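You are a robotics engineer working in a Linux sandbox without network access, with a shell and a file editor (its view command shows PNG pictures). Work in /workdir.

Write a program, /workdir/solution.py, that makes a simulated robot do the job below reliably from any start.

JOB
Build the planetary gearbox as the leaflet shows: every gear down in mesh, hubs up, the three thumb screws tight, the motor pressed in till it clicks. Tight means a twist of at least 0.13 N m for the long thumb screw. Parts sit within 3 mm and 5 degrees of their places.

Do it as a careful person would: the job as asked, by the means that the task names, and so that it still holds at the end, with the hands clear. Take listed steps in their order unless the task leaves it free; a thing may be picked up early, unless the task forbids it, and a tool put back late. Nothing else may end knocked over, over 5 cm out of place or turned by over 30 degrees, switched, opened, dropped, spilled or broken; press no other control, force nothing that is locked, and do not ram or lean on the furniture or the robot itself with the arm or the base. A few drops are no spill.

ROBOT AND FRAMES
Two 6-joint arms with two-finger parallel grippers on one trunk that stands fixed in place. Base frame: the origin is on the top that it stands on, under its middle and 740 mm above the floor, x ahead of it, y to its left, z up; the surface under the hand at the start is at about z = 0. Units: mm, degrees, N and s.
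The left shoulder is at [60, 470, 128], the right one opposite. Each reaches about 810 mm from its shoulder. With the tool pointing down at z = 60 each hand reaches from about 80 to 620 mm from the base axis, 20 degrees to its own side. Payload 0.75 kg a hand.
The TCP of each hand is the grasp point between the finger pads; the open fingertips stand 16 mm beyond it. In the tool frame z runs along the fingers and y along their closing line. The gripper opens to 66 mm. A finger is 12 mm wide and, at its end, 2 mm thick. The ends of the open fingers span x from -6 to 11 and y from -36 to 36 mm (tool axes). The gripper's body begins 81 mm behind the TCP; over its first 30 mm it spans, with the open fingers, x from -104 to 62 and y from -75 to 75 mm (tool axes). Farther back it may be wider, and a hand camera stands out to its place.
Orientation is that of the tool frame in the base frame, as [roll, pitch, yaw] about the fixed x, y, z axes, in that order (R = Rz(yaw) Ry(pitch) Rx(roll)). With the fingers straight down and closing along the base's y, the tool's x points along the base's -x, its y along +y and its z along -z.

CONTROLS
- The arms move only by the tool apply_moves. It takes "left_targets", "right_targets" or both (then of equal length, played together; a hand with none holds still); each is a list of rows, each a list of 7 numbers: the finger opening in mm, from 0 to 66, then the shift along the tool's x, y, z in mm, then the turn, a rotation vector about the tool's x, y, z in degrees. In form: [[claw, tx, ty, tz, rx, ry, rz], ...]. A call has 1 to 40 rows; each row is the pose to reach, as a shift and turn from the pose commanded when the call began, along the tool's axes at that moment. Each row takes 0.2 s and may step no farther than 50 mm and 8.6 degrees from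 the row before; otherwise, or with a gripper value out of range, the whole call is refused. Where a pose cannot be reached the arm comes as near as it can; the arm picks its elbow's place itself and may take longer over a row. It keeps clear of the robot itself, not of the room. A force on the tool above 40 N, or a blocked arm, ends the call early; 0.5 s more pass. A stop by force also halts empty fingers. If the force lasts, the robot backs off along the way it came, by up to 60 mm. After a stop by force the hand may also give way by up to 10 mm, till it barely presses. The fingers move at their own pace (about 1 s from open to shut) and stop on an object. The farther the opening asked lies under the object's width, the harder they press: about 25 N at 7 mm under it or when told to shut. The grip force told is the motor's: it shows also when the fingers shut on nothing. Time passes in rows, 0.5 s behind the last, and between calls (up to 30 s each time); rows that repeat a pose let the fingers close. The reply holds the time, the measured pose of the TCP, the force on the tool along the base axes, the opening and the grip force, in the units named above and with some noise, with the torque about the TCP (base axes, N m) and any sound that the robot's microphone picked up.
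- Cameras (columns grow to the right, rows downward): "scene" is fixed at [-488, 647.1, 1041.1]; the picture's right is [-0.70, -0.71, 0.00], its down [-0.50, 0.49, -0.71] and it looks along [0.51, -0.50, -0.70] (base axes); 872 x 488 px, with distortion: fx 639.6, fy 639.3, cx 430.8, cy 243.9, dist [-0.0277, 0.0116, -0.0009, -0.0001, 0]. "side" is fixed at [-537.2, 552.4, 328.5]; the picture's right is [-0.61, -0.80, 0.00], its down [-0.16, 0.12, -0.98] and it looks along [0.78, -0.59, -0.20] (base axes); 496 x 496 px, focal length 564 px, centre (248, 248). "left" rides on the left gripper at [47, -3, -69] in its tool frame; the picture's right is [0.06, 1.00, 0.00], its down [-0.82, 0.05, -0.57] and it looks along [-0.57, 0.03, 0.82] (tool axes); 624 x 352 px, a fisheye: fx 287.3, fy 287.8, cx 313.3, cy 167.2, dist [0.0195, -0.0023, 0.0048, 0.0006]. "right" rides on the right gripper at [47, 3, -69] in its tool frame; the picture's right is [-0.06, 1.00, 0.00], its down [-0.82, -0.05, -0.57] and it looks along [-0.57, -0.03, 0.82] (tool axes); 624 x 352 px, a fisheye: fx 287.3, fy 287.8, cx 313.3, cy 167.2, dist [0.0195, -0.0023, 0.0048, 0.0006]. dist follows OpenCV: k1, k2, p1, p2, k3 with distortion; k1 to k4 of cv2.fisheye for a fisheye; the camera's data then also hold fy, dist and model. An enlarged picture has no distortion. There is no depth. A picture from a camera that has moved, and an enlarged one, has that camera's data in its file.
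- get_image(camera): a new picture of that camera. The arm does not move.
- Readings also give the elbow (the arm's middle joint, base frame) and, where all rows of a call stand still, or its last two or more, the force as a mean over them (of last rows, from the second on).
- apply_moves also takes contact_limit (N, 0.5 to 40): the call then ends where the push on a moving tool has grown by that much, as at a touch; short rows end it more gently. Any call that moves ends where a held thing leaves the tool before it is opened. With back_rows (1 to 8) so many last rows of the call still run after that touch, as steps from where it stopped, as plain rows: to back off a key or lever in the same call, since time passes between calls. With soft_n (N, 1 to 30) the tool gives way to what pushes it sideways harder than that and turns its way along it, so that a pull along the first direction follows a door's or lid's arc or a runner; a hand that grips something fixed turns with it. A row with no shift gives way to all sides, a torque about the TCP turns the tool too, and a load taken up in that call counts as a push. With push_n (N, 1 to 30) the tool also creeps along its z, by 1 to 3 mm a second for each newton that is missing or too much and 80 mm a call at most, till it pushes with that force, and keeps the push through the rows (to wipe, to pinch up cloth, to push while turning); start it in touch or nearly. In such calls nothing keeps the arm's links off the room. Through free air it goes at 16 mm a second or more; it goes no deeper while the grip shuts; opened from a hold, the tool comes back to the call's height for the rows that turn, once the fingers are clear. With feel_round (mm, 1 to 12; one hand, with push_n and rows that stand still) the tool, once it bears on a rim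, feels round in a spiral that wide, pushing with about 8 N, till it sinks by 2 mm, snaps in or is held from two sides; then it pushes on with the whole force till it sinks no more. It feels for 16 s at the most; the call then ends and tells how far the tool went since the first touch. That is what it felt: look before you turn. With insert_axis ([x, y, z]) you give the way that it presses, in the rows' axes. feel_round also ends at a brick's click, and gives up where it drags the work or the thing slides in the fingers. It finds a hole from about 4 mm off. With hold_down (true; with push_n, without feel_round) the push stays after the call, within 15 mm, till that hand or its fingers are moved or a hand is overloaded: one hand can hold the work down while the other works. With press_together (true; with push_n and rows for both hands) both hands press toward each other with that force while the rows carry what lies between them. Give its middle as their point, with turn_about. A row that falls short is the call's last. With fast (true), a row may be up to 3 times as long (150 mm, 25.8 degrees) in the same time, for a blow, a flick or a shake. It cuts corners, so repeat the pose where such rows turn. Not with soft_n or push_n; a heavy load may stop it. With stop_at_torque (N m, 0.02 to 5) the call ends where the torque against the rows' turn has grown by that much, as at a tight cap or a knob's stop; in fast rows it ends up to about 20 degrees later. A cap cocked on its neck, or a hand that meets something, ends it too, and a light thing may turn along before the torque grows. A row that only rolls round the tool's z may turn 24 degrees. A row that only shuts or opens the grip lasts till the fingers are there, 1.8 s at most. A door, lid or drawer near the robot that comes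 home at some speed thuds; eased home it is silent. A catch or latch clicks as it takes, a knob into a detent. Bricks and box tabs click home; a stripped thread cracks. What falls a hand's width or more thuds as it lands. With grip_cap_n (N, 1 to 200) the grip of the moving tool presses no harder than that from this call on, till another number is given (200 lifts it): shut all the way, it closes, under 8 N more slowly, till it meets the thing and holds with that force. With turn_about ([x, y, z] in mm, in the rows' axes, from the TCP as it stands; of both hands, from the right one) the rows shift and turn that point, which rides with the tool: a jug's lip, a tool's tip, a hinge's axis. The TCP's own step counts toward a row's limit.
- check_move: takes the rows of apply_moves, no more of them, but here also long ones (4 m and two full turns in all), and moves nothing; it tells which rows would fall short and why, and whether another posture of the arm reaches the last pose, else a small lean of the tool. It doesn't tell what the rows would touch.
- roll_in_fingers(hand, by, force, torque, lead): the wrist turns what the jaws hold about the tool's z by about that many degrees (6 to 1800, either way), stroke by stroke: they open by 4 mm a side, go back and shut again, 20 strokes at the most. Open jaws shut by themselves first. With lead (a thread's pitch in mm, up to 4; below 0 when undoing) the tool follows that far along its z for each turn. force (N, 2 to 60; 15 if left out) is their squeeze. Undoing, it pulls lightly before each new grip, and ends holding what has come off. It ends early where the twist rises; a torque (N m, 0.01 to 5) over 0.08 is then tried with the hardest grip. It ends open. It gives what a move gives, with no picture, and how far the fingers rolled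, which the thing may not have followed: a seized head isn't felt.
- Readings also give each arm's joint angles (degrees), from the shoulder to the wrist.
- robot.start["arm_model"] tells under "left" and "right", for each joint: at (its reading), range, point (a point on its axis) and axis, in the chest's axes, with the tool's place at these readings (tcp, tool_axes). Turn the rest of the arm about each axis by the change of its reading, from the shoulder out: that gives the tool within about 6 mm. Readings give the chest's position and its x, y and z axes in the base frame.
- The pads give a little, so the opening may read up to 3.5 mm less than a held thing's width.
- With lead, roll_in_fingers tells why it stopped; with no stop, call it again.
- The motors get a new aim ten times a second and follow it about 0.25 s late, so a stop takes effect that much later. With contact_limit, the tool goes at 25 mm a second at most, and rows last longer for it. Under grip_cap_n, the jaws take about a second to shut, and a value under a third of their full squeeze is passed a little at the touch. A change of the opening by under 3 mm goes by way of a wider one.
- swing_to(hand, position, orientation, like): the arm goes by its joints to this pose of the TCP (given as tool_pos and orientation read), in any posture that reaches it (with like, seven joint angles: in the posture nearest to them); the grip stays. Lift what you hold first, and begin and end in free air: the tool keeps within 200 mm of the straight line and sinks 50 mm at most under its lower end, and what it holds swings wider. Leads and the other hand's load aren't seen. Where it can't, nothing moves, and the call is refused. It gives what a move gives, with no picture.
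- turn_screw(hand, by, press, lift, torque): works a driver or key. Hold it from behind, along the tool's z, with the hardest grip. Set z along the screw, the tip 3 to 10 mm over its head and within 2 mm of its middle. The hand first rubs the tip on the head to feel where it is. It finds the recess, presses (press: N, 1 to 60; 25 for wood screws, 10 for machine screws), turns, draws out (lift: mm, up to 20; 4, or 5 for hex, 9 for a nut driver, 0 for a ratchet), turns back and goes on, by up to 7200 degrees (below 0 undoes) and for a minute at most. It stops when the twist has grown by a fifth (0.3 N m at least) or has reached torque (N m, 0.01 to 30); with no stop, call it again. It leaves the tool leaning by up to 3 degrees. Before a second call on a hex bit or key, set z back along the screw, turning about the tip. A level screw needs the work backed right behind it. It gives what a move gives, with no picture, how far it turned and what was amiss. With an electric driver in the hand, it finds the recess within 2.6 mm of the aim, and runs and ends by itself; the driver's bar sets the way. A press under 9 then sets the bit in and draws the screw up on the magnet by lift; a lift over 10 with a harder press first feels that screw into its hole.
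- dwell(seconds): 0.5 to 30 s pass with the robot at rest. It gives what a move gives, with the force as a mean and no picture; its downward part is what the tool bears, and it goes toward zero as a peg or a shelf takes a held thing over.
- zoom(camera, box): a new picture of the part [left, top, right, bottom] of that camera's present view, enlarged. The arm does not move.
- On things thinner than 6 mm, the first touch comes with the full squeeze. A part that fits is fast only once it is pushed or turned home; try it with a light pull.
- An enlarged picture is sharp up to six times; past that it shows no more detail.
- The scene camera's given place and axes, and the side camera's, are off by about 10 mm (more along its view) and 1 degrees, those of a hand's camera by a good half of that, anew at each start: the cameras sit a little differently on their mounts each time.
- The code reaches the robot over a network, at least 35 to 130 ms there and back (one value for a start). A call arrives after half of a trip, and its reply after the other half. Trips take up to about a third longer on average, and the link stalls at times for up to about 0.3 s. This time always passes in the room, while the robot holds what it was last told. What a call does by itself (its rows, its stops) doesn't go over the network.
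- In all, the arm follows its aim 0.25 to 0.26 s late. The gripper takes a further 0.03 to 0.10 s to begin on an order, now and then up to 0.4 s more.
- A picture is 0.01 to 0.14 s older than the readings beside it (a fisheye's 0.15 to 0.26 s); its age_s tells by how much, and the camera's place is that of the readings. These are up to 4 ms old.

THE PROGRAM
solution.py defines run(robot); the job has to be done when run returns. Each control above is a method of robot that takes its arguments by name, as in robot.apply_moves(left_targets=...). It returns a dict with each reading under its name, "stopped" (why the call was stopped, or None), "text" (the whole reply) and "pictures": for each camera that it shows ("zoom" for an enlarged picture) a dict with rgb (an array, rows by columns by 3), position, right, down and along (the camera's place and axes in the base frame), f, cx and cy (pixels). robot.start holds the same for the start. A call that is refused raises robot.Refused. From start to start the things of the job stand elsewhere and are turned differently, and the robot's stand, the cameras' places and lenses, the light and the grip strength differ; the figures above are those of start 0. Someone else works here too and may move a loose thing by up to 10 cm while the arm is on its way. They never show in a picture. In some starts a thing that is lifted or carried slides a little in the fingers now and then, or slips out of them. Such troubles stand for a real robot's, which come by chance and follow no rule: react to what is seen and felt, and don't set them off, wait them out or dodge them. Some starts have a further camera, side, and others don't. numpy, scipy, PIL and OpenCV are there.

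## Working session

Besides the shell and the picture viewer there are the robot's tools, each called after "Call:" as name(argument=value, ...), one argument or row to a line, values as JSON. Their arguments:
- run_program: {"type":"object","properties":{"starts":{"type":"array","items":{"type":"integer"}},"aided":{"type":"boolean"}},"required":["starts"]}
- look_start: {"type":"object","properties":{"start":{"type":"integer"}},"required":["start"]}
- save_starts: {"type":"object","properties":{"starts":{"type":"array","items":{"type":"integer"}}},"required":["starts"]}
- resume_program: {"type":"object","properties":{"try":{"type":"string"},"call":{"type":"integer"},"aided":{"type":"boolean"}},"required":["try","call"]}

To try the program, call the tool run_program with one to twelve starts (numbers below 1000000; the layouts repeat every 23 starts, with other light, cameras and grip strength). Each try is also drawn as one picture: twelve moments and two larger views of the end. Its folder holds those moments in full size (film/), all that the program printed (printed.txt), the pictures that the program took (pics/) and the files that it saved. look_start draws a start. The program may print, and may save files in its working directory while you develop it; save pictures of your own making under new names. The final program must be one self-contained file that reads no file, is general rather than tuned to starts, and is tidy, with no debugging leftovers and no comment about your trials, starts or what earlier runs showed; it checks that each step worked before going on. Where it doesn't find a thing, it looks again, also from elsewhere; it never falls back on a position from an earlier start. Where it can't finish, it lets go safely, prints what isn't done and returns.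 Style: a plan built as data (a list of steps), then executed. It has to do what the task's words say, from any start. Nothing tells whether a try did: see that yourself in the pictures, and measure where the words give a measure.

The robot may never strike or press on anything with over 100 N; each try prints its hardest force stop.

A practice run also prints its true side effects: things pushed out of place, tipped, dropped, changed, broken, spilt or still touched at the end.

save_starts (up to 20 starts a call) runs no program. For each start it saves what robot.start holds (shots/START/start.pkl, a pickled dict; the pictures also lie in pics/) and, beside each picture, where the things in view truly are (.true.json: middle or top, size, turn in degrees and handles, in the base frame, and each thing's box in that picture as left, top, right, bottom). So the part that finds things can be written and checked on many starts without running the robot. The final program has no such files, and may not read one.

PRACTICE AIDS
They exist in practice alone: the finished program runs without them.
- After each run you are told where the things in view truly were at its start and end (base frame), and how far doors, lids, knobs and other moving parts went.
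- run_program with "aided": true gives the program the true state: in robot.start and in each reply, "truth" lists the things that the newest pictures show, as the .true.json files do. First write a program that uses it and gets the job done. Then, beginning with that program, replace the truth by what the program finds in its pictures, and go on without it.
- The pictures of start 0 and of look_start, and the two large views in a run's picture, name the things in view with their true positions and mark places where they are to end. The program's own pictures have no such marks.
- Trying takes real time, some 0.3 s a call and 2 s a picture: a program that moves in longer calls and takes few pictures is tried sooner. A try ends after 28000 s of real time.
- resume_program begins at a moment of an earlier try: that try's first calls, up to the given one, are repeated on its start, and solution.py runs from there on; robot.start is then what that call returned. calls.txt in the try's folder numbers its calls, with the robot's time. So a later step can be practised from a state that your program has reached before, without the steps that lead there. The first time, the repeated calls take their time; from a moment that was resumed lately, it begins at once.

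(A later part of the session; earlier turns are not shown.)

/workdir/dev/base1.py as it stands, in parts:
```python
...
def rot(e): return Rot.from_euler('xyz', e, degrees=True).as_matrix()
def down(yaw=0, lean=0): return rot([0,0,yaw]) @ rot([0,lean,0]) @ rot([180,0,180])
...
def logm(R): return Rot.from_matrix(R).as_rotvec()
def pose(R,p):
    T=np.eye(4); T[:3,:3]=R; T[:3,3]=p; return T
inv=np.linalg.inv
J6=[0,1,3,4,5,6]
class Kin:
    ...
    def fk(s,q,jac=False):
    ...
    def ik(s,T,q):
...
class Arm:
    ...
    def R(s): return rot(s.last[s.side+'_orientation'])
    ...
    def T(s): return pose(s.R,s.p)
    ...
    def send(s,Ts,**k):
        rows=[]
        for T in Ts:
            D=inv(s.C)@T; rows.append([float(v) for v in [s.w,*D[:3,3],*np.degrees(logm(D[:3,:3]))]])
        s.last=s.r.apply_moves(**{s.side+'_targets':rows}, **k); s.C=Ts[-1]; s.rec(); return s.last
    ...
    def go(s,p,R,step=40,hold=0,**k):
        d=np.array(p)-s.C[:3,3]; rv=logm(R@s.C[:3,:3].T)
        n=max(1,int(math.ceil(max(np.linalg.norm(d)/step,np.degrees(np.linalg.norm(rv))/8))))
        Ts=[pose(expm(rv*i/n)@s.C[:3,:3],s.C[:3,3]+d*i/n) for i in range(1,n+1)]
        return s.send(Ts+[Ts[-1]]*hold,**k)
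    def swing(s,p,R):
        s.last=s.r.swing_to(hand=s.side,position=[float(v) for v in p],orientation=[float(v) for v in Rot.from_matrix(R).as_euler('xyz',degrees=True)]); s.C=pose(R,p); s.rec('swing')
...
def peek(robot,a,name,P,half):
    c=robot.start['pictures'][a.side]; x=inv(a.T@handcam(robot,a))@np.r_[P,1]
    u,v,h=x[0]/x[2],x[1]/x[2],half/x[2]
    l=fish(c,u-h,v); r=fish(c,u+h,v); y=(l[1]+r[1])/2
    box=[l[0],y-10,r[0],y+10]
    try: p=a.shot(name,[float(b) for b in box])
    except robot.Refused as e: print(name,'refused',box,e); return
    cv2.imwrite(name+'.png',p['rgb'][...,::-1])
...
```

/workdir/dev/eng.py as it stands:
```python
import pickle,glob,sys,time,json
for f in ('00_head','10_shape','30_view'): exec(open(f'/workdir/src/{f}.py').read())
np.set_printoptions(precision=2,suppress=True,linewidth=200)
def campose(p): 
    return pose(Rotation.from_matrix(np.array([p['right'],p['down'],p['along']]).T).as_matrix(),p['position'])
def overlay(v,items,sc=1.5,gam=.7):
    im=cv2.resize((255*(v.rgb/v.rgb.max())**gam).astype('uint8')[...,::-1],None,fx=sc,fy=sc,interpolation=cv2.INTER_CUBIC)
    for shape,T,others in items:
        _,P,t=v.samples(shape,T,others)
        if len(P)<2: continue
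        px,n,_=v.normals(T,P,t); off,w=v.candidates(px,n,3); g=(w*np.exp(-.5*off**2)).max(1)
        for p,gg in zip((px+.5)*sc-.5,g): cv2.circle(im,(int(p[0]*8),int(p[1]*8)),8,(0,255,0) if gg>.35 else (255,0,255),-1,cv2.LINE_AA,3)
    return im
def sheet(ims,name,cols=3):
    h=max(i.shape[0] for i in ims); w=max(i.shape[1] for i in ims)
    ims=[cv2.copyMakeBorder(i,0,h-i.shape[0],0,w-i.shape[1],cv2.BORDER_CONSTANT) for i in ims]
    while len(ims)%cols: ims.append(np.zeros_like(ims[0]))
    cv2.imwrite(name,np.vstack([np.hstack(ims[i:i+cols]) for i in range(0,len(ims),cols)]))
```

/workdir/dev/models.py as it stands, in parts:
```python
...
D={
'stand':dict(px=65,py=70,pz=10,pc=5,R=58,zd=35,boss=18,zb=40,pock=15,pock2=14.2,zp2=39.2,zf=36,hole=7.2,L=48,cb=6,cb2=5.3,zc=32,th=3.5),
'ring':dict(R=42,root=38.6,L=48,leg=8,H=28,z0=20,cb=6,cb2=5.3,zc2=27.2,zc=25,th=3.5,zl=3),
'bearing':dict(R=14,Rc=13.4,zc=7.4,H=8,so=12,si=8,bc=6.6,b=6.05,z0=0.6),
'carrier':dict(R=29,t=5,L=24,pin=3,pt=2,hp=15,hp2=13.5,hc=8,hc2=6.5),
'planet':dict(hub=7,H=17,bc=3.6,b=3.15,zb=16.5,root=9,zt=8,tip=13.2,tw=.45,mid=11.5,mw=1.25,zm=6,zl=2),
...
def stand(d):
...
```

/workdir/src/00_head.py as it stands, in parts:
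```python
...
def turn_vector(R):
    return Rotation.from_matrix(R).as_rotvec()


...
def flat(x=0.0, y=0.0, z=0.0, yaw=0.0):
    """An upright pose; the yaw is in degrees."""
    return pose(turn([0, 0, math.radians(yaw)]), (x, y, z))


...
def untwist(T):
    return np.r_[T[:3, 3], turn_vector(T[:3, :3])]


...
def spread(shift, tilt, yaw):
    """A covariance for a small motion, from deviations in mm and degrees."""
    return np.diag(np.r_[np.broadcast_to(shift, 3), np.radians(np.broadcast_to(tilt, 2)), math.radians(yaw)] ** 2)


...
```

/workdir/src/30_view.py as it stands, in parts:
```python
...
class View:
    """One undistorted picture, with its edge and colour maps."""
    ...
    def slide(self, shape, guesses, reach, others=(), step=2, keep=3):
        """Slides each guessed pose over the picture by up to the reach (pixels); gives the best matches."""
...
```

View /workdir/view/m1.png

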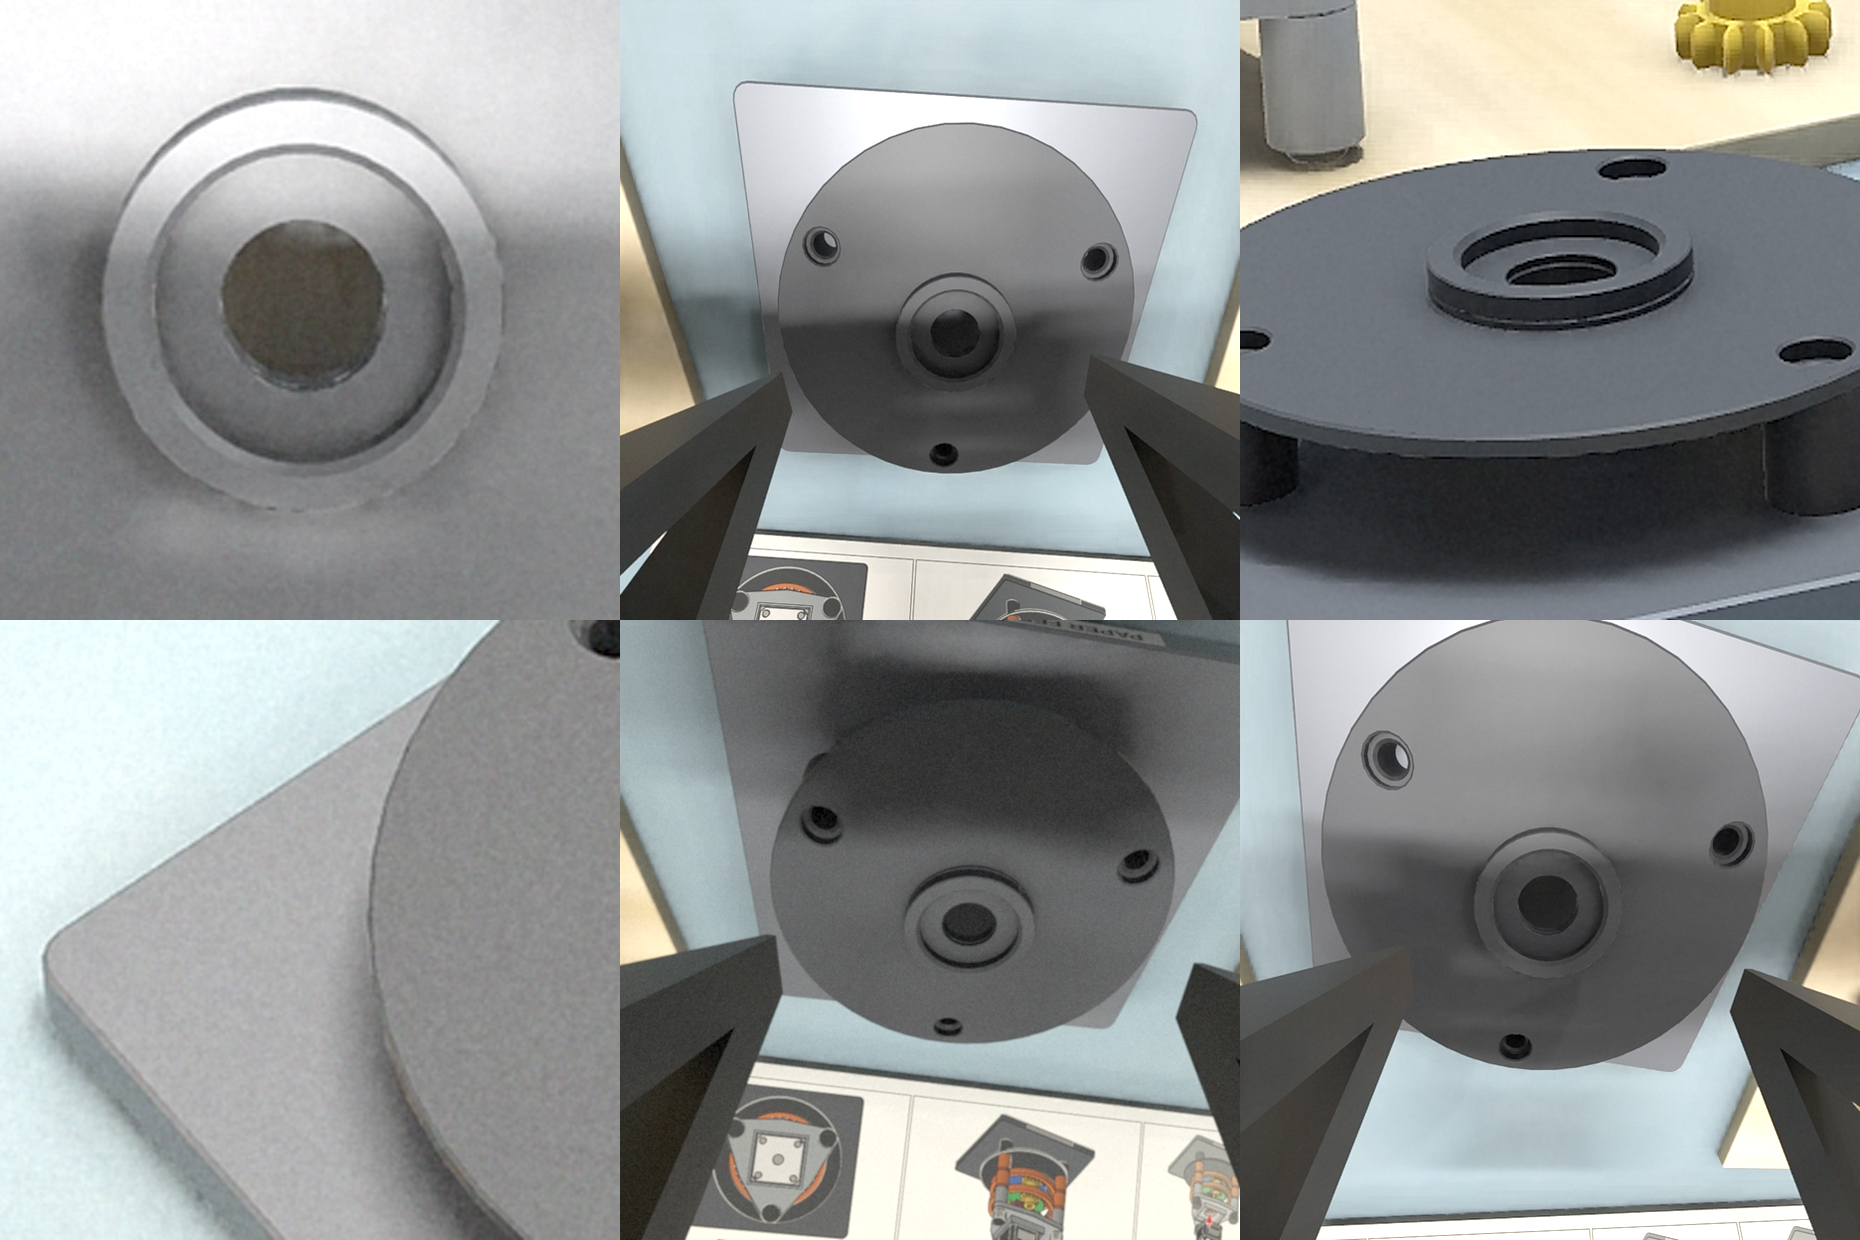

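```bash
cd /workdir; time python3 dev/metro.py stand L,zb,pc,cb2,zc,th | tail -n 2 | cut -c1-900
cat > dev/cal1.py <<'E'
exec(open('/workdir/dev/eng.py').read()); exec(open('/workdir/dev/models.py').read())
D.update({k:{**D[k],**v} for k,v in json.load(open('dev/dims.json')).items()})
s=stand(D['stand']); out={}
for st in (1,2):
    t=json.load(open(f'shots/{st}/pics/000_scene.true.json'))['things'][0]
    W=flat(*t['centre'][:2],0,t['yaw']+90)
    for f in sorted(glob.glob(f'runs/007_start{st}/st_*.pkl')):
        p=pickle.load(open(f,'rb')); v=View(p); T=inv(campose(p))@W; gs=[]
        for k2 in (.9,.93,.96,1,1.04,1.08,1.12):
            for y in (-6,-3,0,3,6):
                G=T@flat(yaw=y); G[:3,3]*=k2; gs.append(G)
        b=max([v.fit(s,G,spread(15,4,5),reaches=(14,10,7,4,3)) for G in v.slide(s,gs,130,step=3,keep=6)],key=lambda f:f.score)
        true=W@inv(b.T); e=untwist(inv(campose(p))@true)
        out[st,f.split('/')[-1][3:-4]]=dict(true=true,read=campose(p),T=p['T'],q=p['q'],C=p['C'],info=b.information,fit=b.T,score=b.score,W=W)
        print(st,f.split('/')[-1][3:-4],round(b.score,2),true[:3,3]-campose(p)[:3,3],np.degrees(turn_vector(true[:3,:3]@campose(p)[:3,:3].T)),np.degrees(p['q']).round(1))
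pickle.dump(out,open('dev/cal1.pkl','wb'))
E
python3 dev/cal1.py
```

```text
{'px': (64.88, 0.02), 'py': (69.85, 0.02), 'pz': (12.55, 0.02), 'R': (56.74, 0.01), 'zd': (34.73, 0.02), 'boss': (18.73, 0.01), 'pock': (14.11, 0.01), 'pock2': (14.19, 0.01), 'zp2': (39.62, 0.02), 'zf': (36.66, 0.02), 'hole': (7.93, 0.01), 'cb': (5.3, 0.01)}
[('1/sc_stand', 0.62, 0.993), ('1/sd_stand', 0.67, 0.996), ('1/st_L0', 0.68, 0.958), ('1/st_L2', 0.63, 0.998), ('1/st_L4', 0.66, 0.972), ('1/st_L7', 0.7, 0.978), ('1/st_R0', 0.66, 1.052), ('1/st_R2', 0.55, 1.047), ('1/st_R4', 0.62, 1.022), ('1/st_R7', 0.56, 1.045), ('2/sc_stand', 0.64, 0.977), ('2/sd_stand', 0.56, 0.993), ('2/st_L0', 0.56, 0.979), ('2/st_L2', 0.47, 0.986), ('2/st_L4', 0.53, 0.999), ('2/st_L7', 0.54, 1.004), ('2/st_R0', 0.68, 1.049), ('2/st_R2', 0.55, 1.048), ('2/st_R4', 0.58, 1.016), ('2/st_R7', 0.54, 1.039)]
1 B0 0.66 [ 6.6  -2.22 -2.75] [1.81 0.08 0.59] [77.2 27.5 76.6 -0.1 77.3 76.9]
1 B1 0.64 [ 6.66 -2.44 -2.54] [1.78 0.06 0.59] [77.7 28.1 75.5  0.  78.  77.5]
1 B2 0.64 [ 6.69 -2.51 -2.4 ] [1.78 0.07 0.57] [77.7 27.9 75.9 -0.1 77.7 77.4]
1 B3 0.66 [ 6.76 -2.3  -2.71] [1.8  0.06 0.58] [77.4 27.3 76.5 -0.1 77.8 77.4]
1 B4 0.65 [ 6.93 -2.45 -2.47] [ 1.78 -0.    0.54] [77.9 27.4 76.8  0.  77.  77.8]
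1 B5 0.65 [ 7.4  -2.59 -2.78] [ 1.73 -0.13  0.53] [78.  27.3 76.9 -0.1 77.2 77.8]
1 B6 0.66 [ 6.76 -2.38 -2.54] [1.86 0.07 0.56] [77.6 27.9 75.6 -0.1 77.8 77.4]
1 B7 0.65 [ 6.56 -2.42 -2.48] [1.76 0.06 0.57] [77.5 27.4 76.4  0.  77.6 77.5]
1 L0 0.68 [ 7.08 -3.05 -6.97] [1.68 0.01 0.69] [77.4 26.4 72.4 -0.1 83.5 77.2]
1 L1 0.63 [ 2.99 -2.2  -0.82] [ 2.28 -0.08  1.06] [81.  25.7 76.1 -0.1 80.1 36.4]
1 L2 0.63 [-2.26  1.19 -0.69] [ 2.62 -0.38  1.33] [ 77.7  25.6  74.9  -0.3  80.5 -12.3]
1 L3 0.69 [ 0.26 -1.27 -3.21] [ 2.49 -0.36  0.62] [ 76.9  19.9  77.6  -0.2  84.2 -13.1]
1 L4 0.66 [10.11  0.97 -3.04] [ 1.28 -0.39  0.06] [ 79.8  24.6  76.5   0.   79.9 124.4]
1 L5 0.61 [ 8.41 -2.31 -2.26] [1.69 0.06 1.56] [81.7 30.7 66.8 -0.2 83.6 82.1]
1 L6 0.58 [ 7.77 -8.55 -1.41] [1.64 0.07 0.51] [80.8 19.9 85.4 -0.2 76.4 80.7]
1 L7 0.7 [10.31 -0.7   1.29] [0.89 1.27 1.32] [ 90.6  23.5  80.8 -20.2  77.4  94.9]
1 L8 0.67 [ 2.95 -2.3  -4.11] [ 2.12 -0.77 -0.08] [70.6 29.1 70.4 13.4 86.5 69.2]
1 R0 0.66 [-3.01 -8.52 10.79] [0.62 2.53 1.09] [77.7 25.7 70.  -0.2 85.1 77.3]
1 R1 0.63 [-2.98 -2.83 14.37] [0.52 2.49 0.93] [77.6 27.7 75.6 -0.2 77.2 77.4]
1 R2 0.55 [-0.68 -4.15  8.81] [0.12 2.36 0.11] [81.2 26.7 74.8 -0.3 80.7 36.2]
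1 R3 0.61 [-1.58 -4.92  7.23] [0.1  1.72 0.43] [ 77.8  26.7  72.7  -0.3  81.8 -12.3]
1 R4 0.62 [ 2.01 -8.4   4.34] [0.03 1.71 1.29] [ 78.3  33.1  54.2  -0.3  93.6 -11.9]
1 R5 0.62 [-2.63 -0.63 10.66] [0.96 2.46 1.99] [ 79.9  26.9  73.8  -0.3  80.8 124.3]
1 R6 0.56 [-2.28  0.76 10.22] [ 0.59  2.49 -0.8 ] [80.4 20.7 83.3 -0.1 77.8 80.3]
1 R7 0.56 [-1.75 -7.91 10.41] [0.51 2.71 1.07] [81.7 31.4 64.5 -0.1 84.7 81.4]
1 R8 0.64 [-3.26 -0.74 10.52] [0.1  4.02 0.25] [ 90.6  26.1  77.4 -20.   79.2  94.1]
1 R9 0.66 [ 0.04 -3.35 10.63] [1.14 1.9  1.12] [70.8 30.1 68.  13.7 87.4 69.5]
1 desc00 0.69 [ 6.66 -2.31  2.74] [1.81 0.04 0.66] [77.5 25.9 73.7 -0.1 80.7 77.2]
1 desc03 0.67 [ 6.79 -2.24 -2.03] [1.74 0.06 0.61] [77.5 26.3 74.9 -0.1 79.1 77.3]
1 desc06 0.67 [ 6.89 -2.43 -2.35] [1.76 0.09 0.59] [77.5 26.7 76.1 -0.1 77.6 77.3]
1 desc09 0.65 [ 6.62 -2.44 -2.28] [1.75 0.07 0.54] [77.5 27.1 77.1 -0.1 76.1 77.3]
1 desc12 0.65 [ 6.81 -2.58 -2.36] [1.79 0.1  0.53] [77.5 27.6 78.1 -0.1 74.6 77.3]
2 B0 0.53 [-0.49 -8.14 -1.77] [-1.38 -1.93 -0.5 ] [70.2 31.2 70.5 -0.1 79.7 70. ]
2 B1 0.54 [-0.29 -8.14 -1.8 ] [-1.42 -1.94 -0.46] [70.6 31.5 69.   0.1 81.1 70.5]
2 B2 0.52 [-0.19 -8.48 -1.62] [-1.37 -1.94 -0.48] [70.5 31.9 69.1  0.  80.5 70.6]
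2 B3 0.53 [-0.32 -8.5  -1.81] [-1.38 -1.95 -0.47] [70.3 31.2 70.3  0.  80.1 70.3]
2 B4 0.53 [-0.26 -8.22 -1.69] [-1.38 -1.89 -0.47] [70.8 31.3 70.3 -0.1 80.  70.8]
2 B5 0.53 [-0.31 -8.17 -1.85] [-1.38 -1.91 -0.48] [70.7 30.8 70.6 -0.1 80.1 70.8]
2 B6 0.56 [-0.38 -8.32 -1.74] [-1.35 -1.92 -0.48] [70.6 31.5 69.3  0.1 80.5 70.5]
2 B7 0.53 [-0.34 -8.25 -1.93] [-1.35 -1.88 -0.49] [70.5 31.  70.4  0.  80.2 70.6]
2 L0 0.56 [-0.27 -8.19 -4.8 ] [-1.33 -2.09 -0.43] [70.9 31.8 62.  -0.2 87.6 70.9]
2 L1 0.46 [ -3.73 -10.36  -1.95] [-1.7  -1.24  0.81] [74.1 31.3 67.4 -0.1 83.6 29.4]
2 L2 0.47 [-11.27  -7.88  -1.68] [-1.39 -0.79  0.33] [ 71.   31.4  65.   -0.2  84.4 -19.1]
2 L3 0.54 [-10.15 -10.6   -5.59] [-1.4  -0.89 -0.42] [ 69.7  26.2  67.8  -0.2  87.5 -20.4]
2 L4 0.53 [ 1.3  -2.82 -0.44] [-0.81 -2.28 -1.62] [ 72.8  29.7  67.9  -0.1  83.3 117.4]
2 L5 0.44 [-0.34 -8.1  -1.6 ] [-1.6  -1.93  0.06] [74.8 36.  57.2  0.  87.3 75.1]
2 L6 0.45 [ -0.01 -14.58  -1.51] [-1.59 -1.85 -0.58] [73.5 25.  77.5  0.  79.4 73.3]
2 L7 0.54 [-0.21 -6.46  0.79] [-1.21 -0.32 -0.96] [ 83.   26.3  75.8 -19.7  76.8  86.9]
2 L8 0.55 [-4.51 -8.53 -4.38] [-1.16 -3.76 -0.13] [64.2 37.  56.6 12.9 93.4 64.2]
2 R0 0.68 [ -2.12 -15.93   9.63] [0.51 4.48 1.55] [70.2 27.6 67.8 -0.1 85.6 70. ]
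2 R1 0.66 [-2.33 -9.54 13.6 ] [0.5  4.42 1.33] [70.2 29.5 73.1 -0.1 77.9 70.1]
2 R2 0.59 [  2.3  -11.24   8.04] [0.07 4.26 0.46] [73.3 28.1 73.3 -0.1 81.1 28.8]
2 R3 0.65 [  3.94 -11.34   5.15] [-0.18  3.64  0.6 ] [ 70.5  28.5  70.1  -0.3  82.3 -19.5]
2 R4 0.64 [  5.9  -14.34   1.69] [-0.24  3.52  2.06] [ 71.2  34.8  52.4  -0.3  93.7 -18.9]
2 R5 0.65 [-3.05 -5.38  8.05] [0.64 4.26 2.57] [ 72.2  28.6  71.8  -0.1  81.5 117. ]
2 R6 0.59 [-1.87 -7.77  9.29] [0.38 4.55 0.57] [72.5 22.3 81.6 -0.1 77.8 72.8]
2 R7 0.59 [ -1.65 -14.52   8.79] [0.31 4.61 1.59] [74.6 32.5 63.5 -0.2 84.9 74.6]
2 R8 0.64 [-1.05 -7.94  7.21] [-0.72  6.01  0.21] [ 82.8  25.2  79.4 -20.   75.6  87.4]
2 R9 0.65 [ 0.69 -9.45 11.81] [1.24 3.92 1.92] [63.7 34.1 62.  13.  91.3 63.4]
2 desc00 0.55 [-0.34 -9.07  4.48] [-1.4  -1.96 -0.41] [70.3 29.3 67.3  0.2 83.7 70. ]
2 desc03 0.54 [-0.5  -8.31 -1.6 ] [-1.33 -1.93 -0.49] [70.3 29.9 68.4  0.2 81.9 70.1]
2 desc06 0.54 [-0.22 -8.43 -1.14] [-1.38 -1.95 -0.47] [70.3 30.3 69.6  0.2 80.4 70.1]
2 desc09 0.54 [-0.42 -8.35 -1.16] [-1.33 -1.94 -0.45] [70.4 30.6 70.9  0.2 78.7 70.1]
2 desc12 0.51 [-0.47 -8.25 -1.16] [-1.37 -1.94 -0.45] [70.4 31.2 71.6  0.1 77.4 70.1]
real	0m9.706s
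user	0m17.938s
sys	0m0.221s
```

```bash
cd /workdir; cat > dev/an3.py <<'E'
exec(open('dev/base1.py').read())
for st in (1,2):
    start=pickle.load(open(f'shots/{st}/start.pkl','rb')); k=Kin(start,'left')
    L=pickle.load(open(f'runs/007_start{st}/left_log.pkl','rb'))
    X=[];Y=[]
    for l in L:
        T=pose(rot(l['left_orientation']),l['left_tool_pos']); qr=np.radians(l['left_joint angles'])[J6]
        q=k.ik(T,qr); qc=k.ik(l['C'],qr); J=k.fk(q,True)[1]
        tau=J.T@np.r_[np.array(l['left_contact_force'])/1000,l['left_torque']]
        X.append(np.degrees(qc-q)); Y.append(tau)
        if st==1 and (l['tag'] in('desc','','A')): print(l['tag'],l['t'],X[-1],tau,l['left_contact_force'])
    X=np.array(X);Y=np.array(Y)
    for i in range(6):
        a=np.polyfit(X[:,i],Y[:,i],1); print(i,a,np.std(Y[:,i]-np.polyval(a,X[:,i])).round(3),X[:,i].std().round(2))
E
python3 dev/an3.py; head -c 1200 runs/007_start1/calls.txt; cat runs/007_start1/pics/$(ls runs/007_start1/pics | grep json | grep -v true| tail -n 1)
```

```text
 5.6 [ 0.33 -0.75  0.84 -0.01 -0.89  0.54] [-0.18  0.13 -1.01 -0.18 -0.6   0.01] [2.3, -2.8, 1.5]
 7.6 [ 0.03  0.37 -1.09  0.08 -0.08  0.32] [0.08 0.39 1.64 0.01 1.08 0.02] [-1.5, 5.8, -1.3]
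desc 8.4 [ 0.04  0.32 -0.05  0.07 -0.56  0.23] [ 0.05 -0.96 -0.63 -0.01  0.07 -0.01] [0.0, -0.4, 2.3]
desc 9.2 [ 0.04  0.29 -0.22  0.09 -0.46  0.23] [-0.23 -0.64 -0.28 -0.11  0.21 -0.03] [0.5, 0.3, 1.7]
desc 10.0 [ 0.03  0.3  -0.31  0.09 -0.38  0.22] [-0.13 -0.98 -0.64 -0.09  0.06 -0.03] [0.4, -0.3, 2.3]
desc 10.8 [ 0.04  0.23 -0.05  0.07 -0.48  0.23] [-0.39 -1.11 -0.8  -0.23  0.01 -0.07] [1.1, -0.5, 2.6]
desc 11.7 [ 0.04  0.34 -0.38  0.09 -0.35  0.22] [ 0.04 -0.63 -0.06 -0.01  0.34 -0.01] [-0.3, 1.1, 1.6]
desc 12.5 [ 0.05  0.38 -0.21  0.07 -0.46  0.23] [ 0.16 -0.85 -0.68  0.05 -0.04  0.03] [-0.2, -0.9, 2.0]
desc 13.3 [ 0.03  0.29 -0.17  0.09 -0.52  0.21] [ 0.01 -1.05 -0.79  0.01 -0.04  0.03] [0.1, -0.8, 2.4]
desc 14.1 [ 0.05  0.26 -0.17  0.07 -0.38  0.23] [ 0.62 -0.88 -0.49  0.23  0.13 -0.03] [-1.2, -0.3, 2.1]
desc 14.9 [ 0.07  0.28 -0.23  0.09 -0.44  0.24] [ 0.05 -0.75 -0.94 -0.   -0.29 -0.02] [0.4, -2.1, 1.7]
desc 15.7 [ 0.02  0.32 -0.16  0.07 -0.45  0.2 ] [-0.39 -0.64 -0.43 -0.21  0.07 -0.01] [0.9, -0.2, 1.6]
desc 16.5 [ 0.04  0.37 -0.39  0.09 -0.36  0.22] [ 0.03 -0.98 -0.76 -0.01 -0.02  0.02] [0.1, -0.9, 2.3]
desc 17.3 [ 0.07  0.36 -0.26  0.07 -0.39  0.25] [ 0.09 -0.74 -0.6  -0.   -0.05 -0.01] [0.0, -0.8, 1.7]
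desc 18.1 [ 0.05  0.31 -0.17  0.07 -0.43  0.23] [ 0.14 -1.25 -0.76  0.06  0.1  -0.02] [-0.2, -0.3, 2.9]
desc 18.9 [ 0.03  0.3  -0.22  0.07 -0.37  0.11] [ 0.13 -0.58 -0.33  0.01  0.12 -0.02] [-0.2, -0.2, 1.5]
A 20.9 [-0.09 -0.64 -0.72  0.13 -0.56  0.08] [-0.16  0.73  0.82 -0.11  0.41  0.03] [0.0, 1.3, -1.1]
A 22.9 [-0.12 -0.45 -0.31  0.07 -0.45  0.06] [-0.17 -0.13 -0.58 -0.02 -0.3   0.02] [0.8, -2.1, 0.4]
A 24.9 [-0.05 -0.93 -0.17  0.01 -0.74  0.15] [-0.23  0.1  -0.55 -0.08 -0.42  0.01] [1.0, -2.4, -0.2]
A 26.9 [-0.08 -1.   -0.11  0.17 -0.6   0.08] [ 0.34  0.13 -1.14  0.15 -0.88 -0.02] [0.4, -5.0, -0.4]
A 28.8 [-0.1  -0.81 -0.38  0.26 -0.4   0.13] [-0.21  0.24 -1.19  0.01 -1.05  0.03] [1.5, -5.1, -0.9]
A 30.8 [-0.12 -0.46 -0.28  0.07 -0.48  0.27] [ 0.14 -0.47 -1.21  0.04 -0.64 -0.02] [0.6, -3.9, 1.0]
A 32.8 [-0.13 -0.72 -0.31  0.1  -0.79  0.25] [ 0.18  0.12 -0.08  0.08 -0.05 -0.01] [-0.2, -0.8, -0.1]
A 34.7 [ 0.01 -0.86 -0.25  0.06 -0.51  0.2 ] [-0.32 -0.28 -1.36 -0.13 -0.89 -0.  ] [1.7, -4.6, 0.4]
0 [-0.17 -0.04] 0.255 0.1
1 [-0.75 -0.51] 0.33 0.5
2 [-1.3  -0.89] 0.494 0.26
3 [-0.06 -0.01] 0.116 0.07
4 [0.8  0.18] 0.409 0.16
5 [-0.04  0.01] 0.024 0.14
0 [-0.21 -0.07] 0.338 0.12
1 [-0.92 -0.41] 0.518 0.56
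2 [-1.6 -0.1] 0.707 0.31
3 [0.01 0.  ] 0.137 0.17
4 [-0.46 -0.36] 0.542 0.2
5 [ 0.02 -0.  ] 0.022 0.23
1 2.5 s apply_moves
2 2.5 s zoom
3 2.6 s zoom
4 2.7 s zoom
5 2.8 s zoom
6 2.9 s zoom
7 3.0 s zoom
8 3.1 s zoom
9 3.2 s zoom
10 3.3 s zoom
11 3.4 s zoom
12 3.5 s zoom
13 3.5 s zoom
14 3.6 s zoom
15 3.7 s zoom
16 3.8 s zoom
17 3.9 s zoom
18 4.0 s zoom
19 4.1 s zoom
20 4.1 s zoom
21 4.2 s zoom
22 5.6 s apply_moves
23 7.6 s apply_moves
24 8.4 s apply_moves
25 8.4 s zoom
26 9.2 s apply_moves
27 10.0 s apply_moves
28 10.8 s apply_moves
29 10.8 s zoom
30 11.7 s apply_moves
31 12.5 s apply_moves
32 13.3 s apply_moves
33 13.3 s zoom
34 14.1 s apply_moves
35 14.9 s apply_moves
36 15.7 s apply_moves
37 15.7 s zoom
38 16.5 s apply_moves
39 17.3 s apply_moves
40 18.1 s apply_moves
41 18.1 s zoom
42 18.9 s apply_moves
43 20.9 s apply_moves
44 22.9 s apply_moves
45 24.9 s apply_moves
46 26.9 s apply_moves
47 28.8 s apply_moves
48 30.8 s apply_moves
49 32.8 s apply_moves
50 34.7 s apply_moves
51 37.9 s apply_moves
52 38.0 s zoom
53 41.2 s apply_moves
54 41.2 s zoom
55 44.5 s apply_moves
56 44.5 s zoom
57 47.7 s apply_moves
58 47.8 s zoom
59 51.0 s apply_moves
60 51.0 s zoom
61 54.4 s apply_moves
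62 54.4 s zoom
63 57.6 s apply_moves
64 57.7 s zoom
65 60.9 s apply_moves
66 60.9 s zoom
67 63.0 s appl{"position": [153.4, -97.8, 198.8], "right": [0.0573, 0.9981, -0.0253], "down": [0.8203, -0.0326, 0.571], "along": [0.569, -0.0534, -0.8205], "f": 548.0, "cx": 311.4, "cy": 342.4, "age_s": 0.212}
```

```bash
cd /workdir; cat dev/base1.py > solution.py; cat >> solution.py <<'E'

class Fine:
    def __init__(s,a):
        s.a=a; s.o=np.radians([0,-.65,-.55,0,-.25,0]); s.h=np.radians([.2,.95,.35,.18,.2,.2])
    def step(s,T,tag='fine'):
        a=s.a; q=a.q; qs=a.k.ik(T,q); d=qs-q; c0=a.k.ik(a.C,q)
        small=np.radians([.015,.02,.025,.04,.04,.08])
        c=np.where(np.abs(d)>small,qs+s.o+np.sign(d)*s.h,np.clip(c0,q+s.o-.7*s.h,q+s.o+.7*s.h))
        C=a.k.fk(c); a.go(C[:3,3],C[:3,:3],hold=1); a.log[-1].update(tag=tag,goal=T)
        m=a.q-q; lead=c-a.q
        moved=np.abs(m)>np.radians(.04); sg=np.sign(m)
        err=lead-(s.o+sg*s.h)
        stuck=~moved&(np.abs(d)>2*small)
        sg=np.where(stuck,np.sign(d),sg); err=np.where(stuck,d*1.2,np.where(moved,err,0))
        s.o+=.35*err; s.h+=.35*err*sg
        return np.r_[a.p-T[:3,3],np.degrees(logm(a.R@T[:3,:3].T))]
def run(robot):
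    rng=np.random.default_rng(1)
    tr={}
    for t in robot.start['truth']: tr.setdefault(t['name'].split()[0],[]).append(np.array(t['centre']))
    a=Arm(robot,'left'); b=Arm(robot,'right')
    S=tr['gearbox'][0]; out=open('out.txt','w')
    b.go([330,-400,240],down())
    for arm,sg,nm in ((a,1,'L'),(b,-1,'R')):
        arm.swing([180,sg*250,240],down()); arm.go([S[0],0,150],down())
        for i,(d,yaw,lean) in enumerate([([0,0,140],0,0),([0,0,90],0,0),([-30,0,120],-45,0),([0,0,120],-90,0),([0,30,160],-90,0),([-20,-20,110],-135,0),([-20,0,120],45,0),([-30,-50,120],0,0),([-30,50,120],0,0),([-40,0,120],0,-20),([10,0,120],0,15),([0,130,170],-70,-15),([0,0,220],-30,0),([0,-70,130],30,0),([-60,0,100],0,-25),([0,20,100],-70,20)]):
            d=np.array(d)*[1,sg,1]
            arm.go(np.r_[S[:2],0]+d,down(sg*yaw,lean),hold=4); peek(robot,arm,'st_%s%02d'%(nm,i),S+[0,0,15],90)
        arm.go([S[0],0,130],down(),hold=1)
        f=Fine(arm); z=110
        for i in range(14):
            z=z-3 if i%2 else rng.uniform(90,110)
            T=pose(down(rng.uniform(-2,2)),np.r_[S[:2]+rng.uniform(-1.5,1.5,2),z])
            for k in range(4):
                e=f.step(T); print(nm,i,k,e,file=out)
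                if np.linalg.norm(e[:2])<.2 and abs(e[2])<.5: break
            if i%3==0: arm.send([arm.C]); peek(robot,arm,'st_%sf%02d'%(nm,i),S+[0,0,15],90)
        print(np.degrees(f.o),np.degrees(f.h),file=out)
        arm.w=0; P=np.r_[S[:2],0]+[-32,0,0]
        arm.go(P+[0,0,85],down(),hold=4)
        for k,z in enumerate(range(70,10,-4)):
            arm.go(P+[0,0,z],down(),hold=3); arm.log[-1]['tag']='press'
            print('press',z,arm.p,np.degrees(logm(arm.R@down().T)),arm.last.get(arm.side+'_mean force'),file=out)
            if k%3==0: peek(robot,arm,'st_%sp%02d'%(nm,k),S+[0,0,15],90)
            if arm.last[arm.side+'_contact_force'][2]>20: break
        arm.go(P+[0,0,100],down(),hold=2); arm.go(P+[0,0,75],down(),hold=2)
        arm.go(P+[0,0,15],down(),step=4,contact_limit=5); print(arm.last['text'],file=out)
        arm.send([arm.C]*3); print('after',arm.p,arm.last.get(arm.side+'_mean force'),file=out)
        arm.send([arm.C]*15,push_n=10); print(arm.last['text'],file=out)
        arm.send([arm.C]*3); print('after',arm.p,arm.last.get(arm.side+'_mean force'),file=out)
        arm.go(P+[0,0,95],down(),hold=2); print('up80',arm.p,arm.last[arm.side+'_orientation'],file=out)
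        arm.go(P+[0,0,75],down(),hold=2); print('down20',arm.p,arm.last[arm.side+'_orientation'],file=out)
        arm.swing([S[0],sg*10,150],down()); arm.go([S[0],sg*10,130],down(),hold=2)
        arm.go([200,sg*100,130],down())
        for w in (0,15,30,48,66):
            arm.w=w; arm.send([arm.C]*4); peek(robot,arm,'finger%s%d'%(nm,w),arm.p+arm.R[:,2]*5,60)
        arm.go([200,sg*300,220],down())
        pickle.dump(arm.log,open(nm+'_log.pkl','wb'))
    out.close()
E
```

```text
(no output)
```

Call:
run_program(
  starts=[3,4,5,6],
  aided=true,
)

```text
start 3: the program ran to its end; ended at 294 s after 269 calls; force stops 0; side effects: none; picture: runs/008_start3/film.png
truly, at the start (base frame, mm): gearbox stand middle [145.0, 4.0, 20.0], turned -89.0 degrees; wide ball bearing middle [25.0, 140.0, 13.0], turned -90.0 degrees; blue planet carrier middle [45.0, 330.0, 33.0], turned -90.0 degrees; green planet carrier middle [45.0, 230.0, 29.0], turned -90.0 degrees; orange ring gear middle [180.0, 308.0, 23.0], turned -90.0 degrees; yellow planet gear middle [67.0, -140.0, 18.0], turned -87.0 degrees; yellow planet gear middle [70.0, -199.0, 18.0], turned -81.0 degrees; yellow planet gear middle [72.0, -259.0, 18.0], turned -74.0 degrees; orange ring gear middle [180.0, 172.0, 23.0], turned -90.0 degrees; yellow planet gear middle [7.0, -143.0, 18.0], turned -88.0 degrees; yellow planet gear middle [10.0, -202.0, 18.0], turned -80.0 degrees; yellow planet gear middle [12.0, -262.0, 18.0], turned -74.0 degrees; red sun gear middle [87.0, 140.0, 24.0], turned -90.0 degrees; grey gearbox lid middle [182.0, -170.0, 32.0], turned -88.0 degrees; long thumb screw middle [148.0, -351.0, 63.0], turned -87.0 degrees; long thumb screw middle [86.0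, -354.0, 63.0], turned -88.0 degrees
truly, at the end (base frame, mm): gearbox stand middle [145.0, 4.0, 20.0], turned -89.0 degrees; wide ball bearing middle [25.0, 140.0, 13.0], turned -90.0 degrees; blue planet carrier middle [45.0, 330.0, 33.0], turned -90.0 degrees; green planet carrier middle [45.0, 230.0, 29.0], turned -90.0 degrees; orange ring gear middle [180.0, 308.0, 23.0], turned -90.0 degrees; yellow planet gear middle [67.0, -140.0, 18.0], turned -87.0 degrees; yellow planet gear middle [70.0, -199.0, 18.0], turned -81.0 degrees; yellow planet gear middle [72.0, -259.0, 18.0], turned -74.0 degrees; orange ring gear middle [180.0, 172.0, 23.0], turned -90.0 degrees; yellow planet gear middle [7.0, -143.0, 18.0], turned -88.0 degrees; yellow planet gear middle [10.0, -202.0, 18.0], turned -80.0 degrees; yellow planet gear middle [12.0, -262.0, 18.0], turned -74.0 degrees; red sun gear middle [87.0, 140.0, 24.0], turned -90.0 degrees; grey gearbox lid middle [182.0, -170.0, 32.0], turned -88.0 degrees; long thumb screw middle [148.0, -351.0, 63.0], turned -87.0 degrees; long thumb screw middle [86.0, -354.0, 63.0], turned -88.0 degrees

start 4: the program ran to its end; ended at 293 s after 272 calls; force stops 0; side effects: none; picture: runs/008_start4/film.png
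truly, at the start (base frame, mm): gearbox stand middle [160.0, 0.0, 20.0], turned -92.0 degrees; wide ball bearing middle [75.0, 140.0, 13.0], turned -90.0 degrees; blue planet carrier middle [95.0, 330.0, 33.0], turned -90.0 degrees; green planet carrier middle [95.0, 230.0, 29.0], turned -90.0 degrees; orange ring gear middle [230.0, 308.0, 23.0], turned -90.0 degrees; yellow planet gear middle [128.0, -151.0, 18.0], turned -89.0 degrees; yellow planet gear middle [129.0, -211.0, 18.0], turned -82.0 degrees; yellow planet gear middle [132.0, -269.0, 18.0], turned -75.0 degrees; orange ring gear middle [230.0, 172.0, 23.0], turned -90.0 degrees; yellow planet gear middle [67.0, -153.0, 18.0], turned -88.0 degrees; yellow planet gear middle [69.0, -213.0, 18.0], turned -81.0 degrees; yellow planet gear middle [71.0, -271.0, 18.0], turned -75.0 degrees; red sun gear middle [137.0, 140.0, 24.0], turned -90.0 degrees; grey gearbox lid middle [244.0, -183.0, 32.0], turned -89.0 degrees; long thumb screw middle [207.0, -363.0, 63.0], turned -89.0 degrees; long thumb screw middle [145.0, -362.0, 63.0], turned -91.0 degrees
truly, at the end (base frame, mm): gearbox stand middle [160.0, 0.0, 20.0], turned -92.0 degrees; wide ball bearing middle [75.0, 140.0, 13.0], turned -90.0 degrees; blue planet carrier middle [95.0, 330.0, 33.0], turned -90.0 degrees; green planet carrier middle [95.0, 230.0, 29.0], turned -90.0 degrees; orange ring gear middle [230.0, 308.0, 23.0], turned -90.0 degrees; yellow planet gear middle [128.0, -151.0, 18.0], turned -89.0 degrees; yellow planet gear middle [129.0, -211.0, 18.0], turned -82.0 degrees; yellow planet gear middle [132.0, -269.0, 18.0], turned -75.0 degrees; orange ring gear middle [230.0, 172.0, 23.0], turned -90.0 degrees; yellow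 planet gear middle [67.0, -153.0, 18.0], turned -88.0 degrees; yellow planet gear middle [69.0, -213.0, 18.0], turned -81.0 degrees; yellow planet gear middle [71.0, -271.0, 18.0], turned -75.0 degrees; red sun gear middle [137.0, 140.0, 24.0], turned -90.0 degrees; grey gearbox lid middle [244.0, -183.0, 32.0], turned -89.0 degrees; long thumb screw middle [207.0, -363.0, 63.0], turned -89.0 degrees; long thumb screw middle [145.0, -362.0, 63.0], turned -91.0 degrees

start 5: the program ran to its end; ended at 355 s after 280 calls; force stops 9, the hardest at 47 N; side effects: none; picture: runs/008_start5/film.png
truly, at the start (base frame, mm): gearbox stand middle [145.0, 3.0, 20.0], turned -81.0 degrees; wide ball bearing middle [25.0, 140.0, 13.0], turned -90.0 degrees; blue planet carrier middle [45.0, 330.0, 33.0], turned -90.0 degrees; green planet carrier middle [45.0, 230.0, 29.0], turned -90.0 degrees; orange ring gear middle [180.0, 308.0, 23.0], turned -90.0 degrees; yellow planet gear middle [73.0, -132.0, 18.0], turned -90.0 degrees; yellow planet gear middle [73.0, -192.0, 18.0], turned -83.0 degrees; yellow planet gear middle [73.0, -252.0, 18.0], turned -76.0 degrees; orange ring gear middle [180.0, 172.0, 23.0], turned -90.0 degrees; yellow planet gear middle [13.0, -132.0, 18.0], turned -90.0 degrees; yellow planet gear middle [13.0, -192.0, 18.0], turned -83.0 degrees; yellow planet gear middle [13.0, -252.0, 18.0], turned -76.0 degrees; red sun gear middle [87.0, 140.0, 24.0], turned -90.0 degrees; grey gearbox lid middle [187.0, -168.0, 32.0], turned -90.0 degrees; long thumb screw middle [145.0, -348.0, 63.0], turned -90.0 degrees; long thumb screw middle [83.0, -348.0, 63.0], turned -90.0 degrees
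truly, at the end (base frame, mm): gearbox stand middle [145.0, 3.0, 20.0], turned -81.0 degrees; wide ball bearing middle [-27.0, 145.0, 13.0], turned -84.0 degrees; blue planet carrier middle [-28.0, 336.0, 33.0], turned -83.0 degrees; green planet carrier middle [-19.0, 237.0, 29.0], turned -84.0 degrees; orange ring gear middle [134.0, 340.0, 23.0], turned -64.0 degrees; yellow planet gear middle [73.0, -132.0, 18.0], turned -90.0 degrees; yellow planet gear middle [73.0, -192.0, 18.0], turned -83.0 degrees; yellow planet gear middle [73.0, -252.0, 18.0], turned -76.0 degrees; orange ring gear middle [112.0, 185.0, 23.0], turned -79.0 degrees; yellow planet gear middle [13.0, -132.0, 18.0], turned -90.0 degrees; yellow planet gear middle [13.0, -192.0, 18.0], turned -83.0 degrees; yellow planet gear middle [13.0, -252.0, 18.0], turned -76.0 degrees; red sun gear middle [35.0, 152.0, 24.0], turned -84.0 degrees; grey gearbox lid middle [187.0, -168.0, 32.0], turned -90.0 degrees; long thumb screw middle [145.0, -348.0, 63.0], turned -90.0 degrees; long thumb screw middle [83.0, -348.0, 63.0], turned -90.0 degrees
st_Lf00 refused [np.float64(246.12136607798652), np.float64(-6.86558895113788), np.float64(493.8854014387879), np.float64(13.13441104886212)] -6.86558895113788 is not a number from 0 to 352
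st_Lf03 refused [np.float64(555.5341362657608), np.float64(449.7473573187901), np.float64(370.1494899933413), np.float64(469.7473573187901)] 449.7473573187901 is not a number from 0 to 352
st_Lf06 refused [np.float64(8.533014542106287), np.float64(-206.2271864050312), np.float64(253.6197606766203), np.float64(-186.2271864050312)] -206.2271864050312 is not a number from 0 to 352
st_Lf09 refused [np.float64(738.8187816226877), np.float64(384.8885759597292), np.float64(634.8611977223143), np.float64(404.8885759597292)] 738.8187816226877 is not a number from 0 to 624
st_Lf12 refused [np.float64(316.59761121078634), np.float64(548.44129863582), np.float64(36.16963319616127), np.float64(568.44129863582)] 548.44129863582 is not a number from 0 to 352
st_Lp00 refused [np.float64(530.7627952829189), np.float64(-198.21646152494282), np.float64(716.3572814486051), np.float64(-178.21646152494282)] -198.21646152494282 is not a number from 0 to 352
st_Lp03 refused [np.float64(68.27866360281052), np.float64(520.2167900655911), np.float64(-113.02918912027684), np.float64(540.2167900655911)] 520.2167900655911 is not a number from 0 to 352
st_Lp06 refused [np.float64(71.42282504932479), np.float64(499.438599461835), np.float64(-105.66349204266527), np.float64(519.438599461835)] 499.438599461835 is not a number from 0 to 352
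st_Lp09 refused [np.float64(76.32352883538528), np.float64(481.7393850794787), np.float64(-98.44422944755496), np.float64(501.7393850794787)] 481.7393850794787 is not a number from 0 to 352
st_Lp12 refused [np.float64(80.76263202534176), np.float64(467.4367072835414), np.float64(-92.464435305775), np.float64(487.4367072835414)] 467.4367072835414 is not a number from 0 to 352

start 6: the program ran to its end; ended at 300 s after 269 calls; force stops 0; side effects: none; picture: runs/008_start6/film.png
truly, at the start (base frame, mm): gearbox stand middle [174.0, -2.0, 20.0], turned -80.0 degrees; wide ball bearing middle [75.0, 140.0, 13.0], turned -90.0 degrees; blue planet carrier middle [95.0, 330.0, 33.0], turned -90.0 degrees; green planet carrier middle [95.0, 230.0, 29.0], turned -90.0 degrees; orange ring gear middle [230.0, 308.0, 23.0], turned -90.0 degrees; yellow planet gear middle [128.0, -134.0, 18.0], turned -92.0 degrees; yellow planet gear middle [126.0, -194.0, 18.0], turned -85.0 degrees; yellow planet gear middle [124.0, -254.0, 18.0], turned -78.0 degrees; orange ring gear middle [230.0, 172.0, 23.0], turned -90.0 degrees; yellow planet gear middle [68.0, -132.0, 18.0], turned -92.0 degrees; yellow planet gear middle [66.0, -192.0, 18.0], turned -85.0 degrees; yellow planet gear middle [64.0, -252.0, 18.0], turned -78.0 degrees; red sun gear middle [137.0, 140.0, 24.0], turned -90.0 degrees; grey gearbox lid middle [240.0, -174.0, 32.0], turned -92.0 degrees; long thumb screw middle [192.0, -353.0, 63.0], turned -92.0 degrees; long thumb screw middle [130.0, -351.0, 63.0], turned -92.0 degrees
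truly, at the end (base frame, mm): gearbox stand middle [174.0, -2.0, 20.0], turned -80.0 degrees; wide ball bearing middle [75.0, 140.0, 13.0], turned -90.0 degrees; blue planet carrier middle [95.0, 330.0, 33.0], turned -90.0 degrees; green planet carrier middle [95.0, 230.0, 29.0], turned -90.0 degrees; orange ring gear middle [230.0, 308.0, 23.0], turned -90.0 degrees; yellow planet gear middle [128.0, -134.0, 18.0], turned -92.0 degrees; yellow planet gear middle [126.0, -194.0, 18.0], turned -85.0 degrees; yellow planet gear middle [124.0, -254.0, 18.0], turned -78.0 degrees; orange ring gear middle [230.0, 172.0, 23.0], turned -90.0 degrees; yellow planet gear middle [68.0, -132.0, 18.0], turned -92.0 degrees; yellow planet gear middle [66.0, -192.0, 18.0], turned -85.0 degrees; yellow planet gear middle [64.0, -252.0, 18.0], turned -78.0 degrees; red sun gear middle [137.0, 140.0, 24.0], turned -90.0 degrees; grey gearbox lid middle [240.0, -174.0, 32.0], turned -92.0 degrees; long thumb screw middle [192.0, -353.0, 63.0], turned -92.0 degrees; long thumb screw middle [130.0, -351.0, 63.0], turned -92.0 degrees
```

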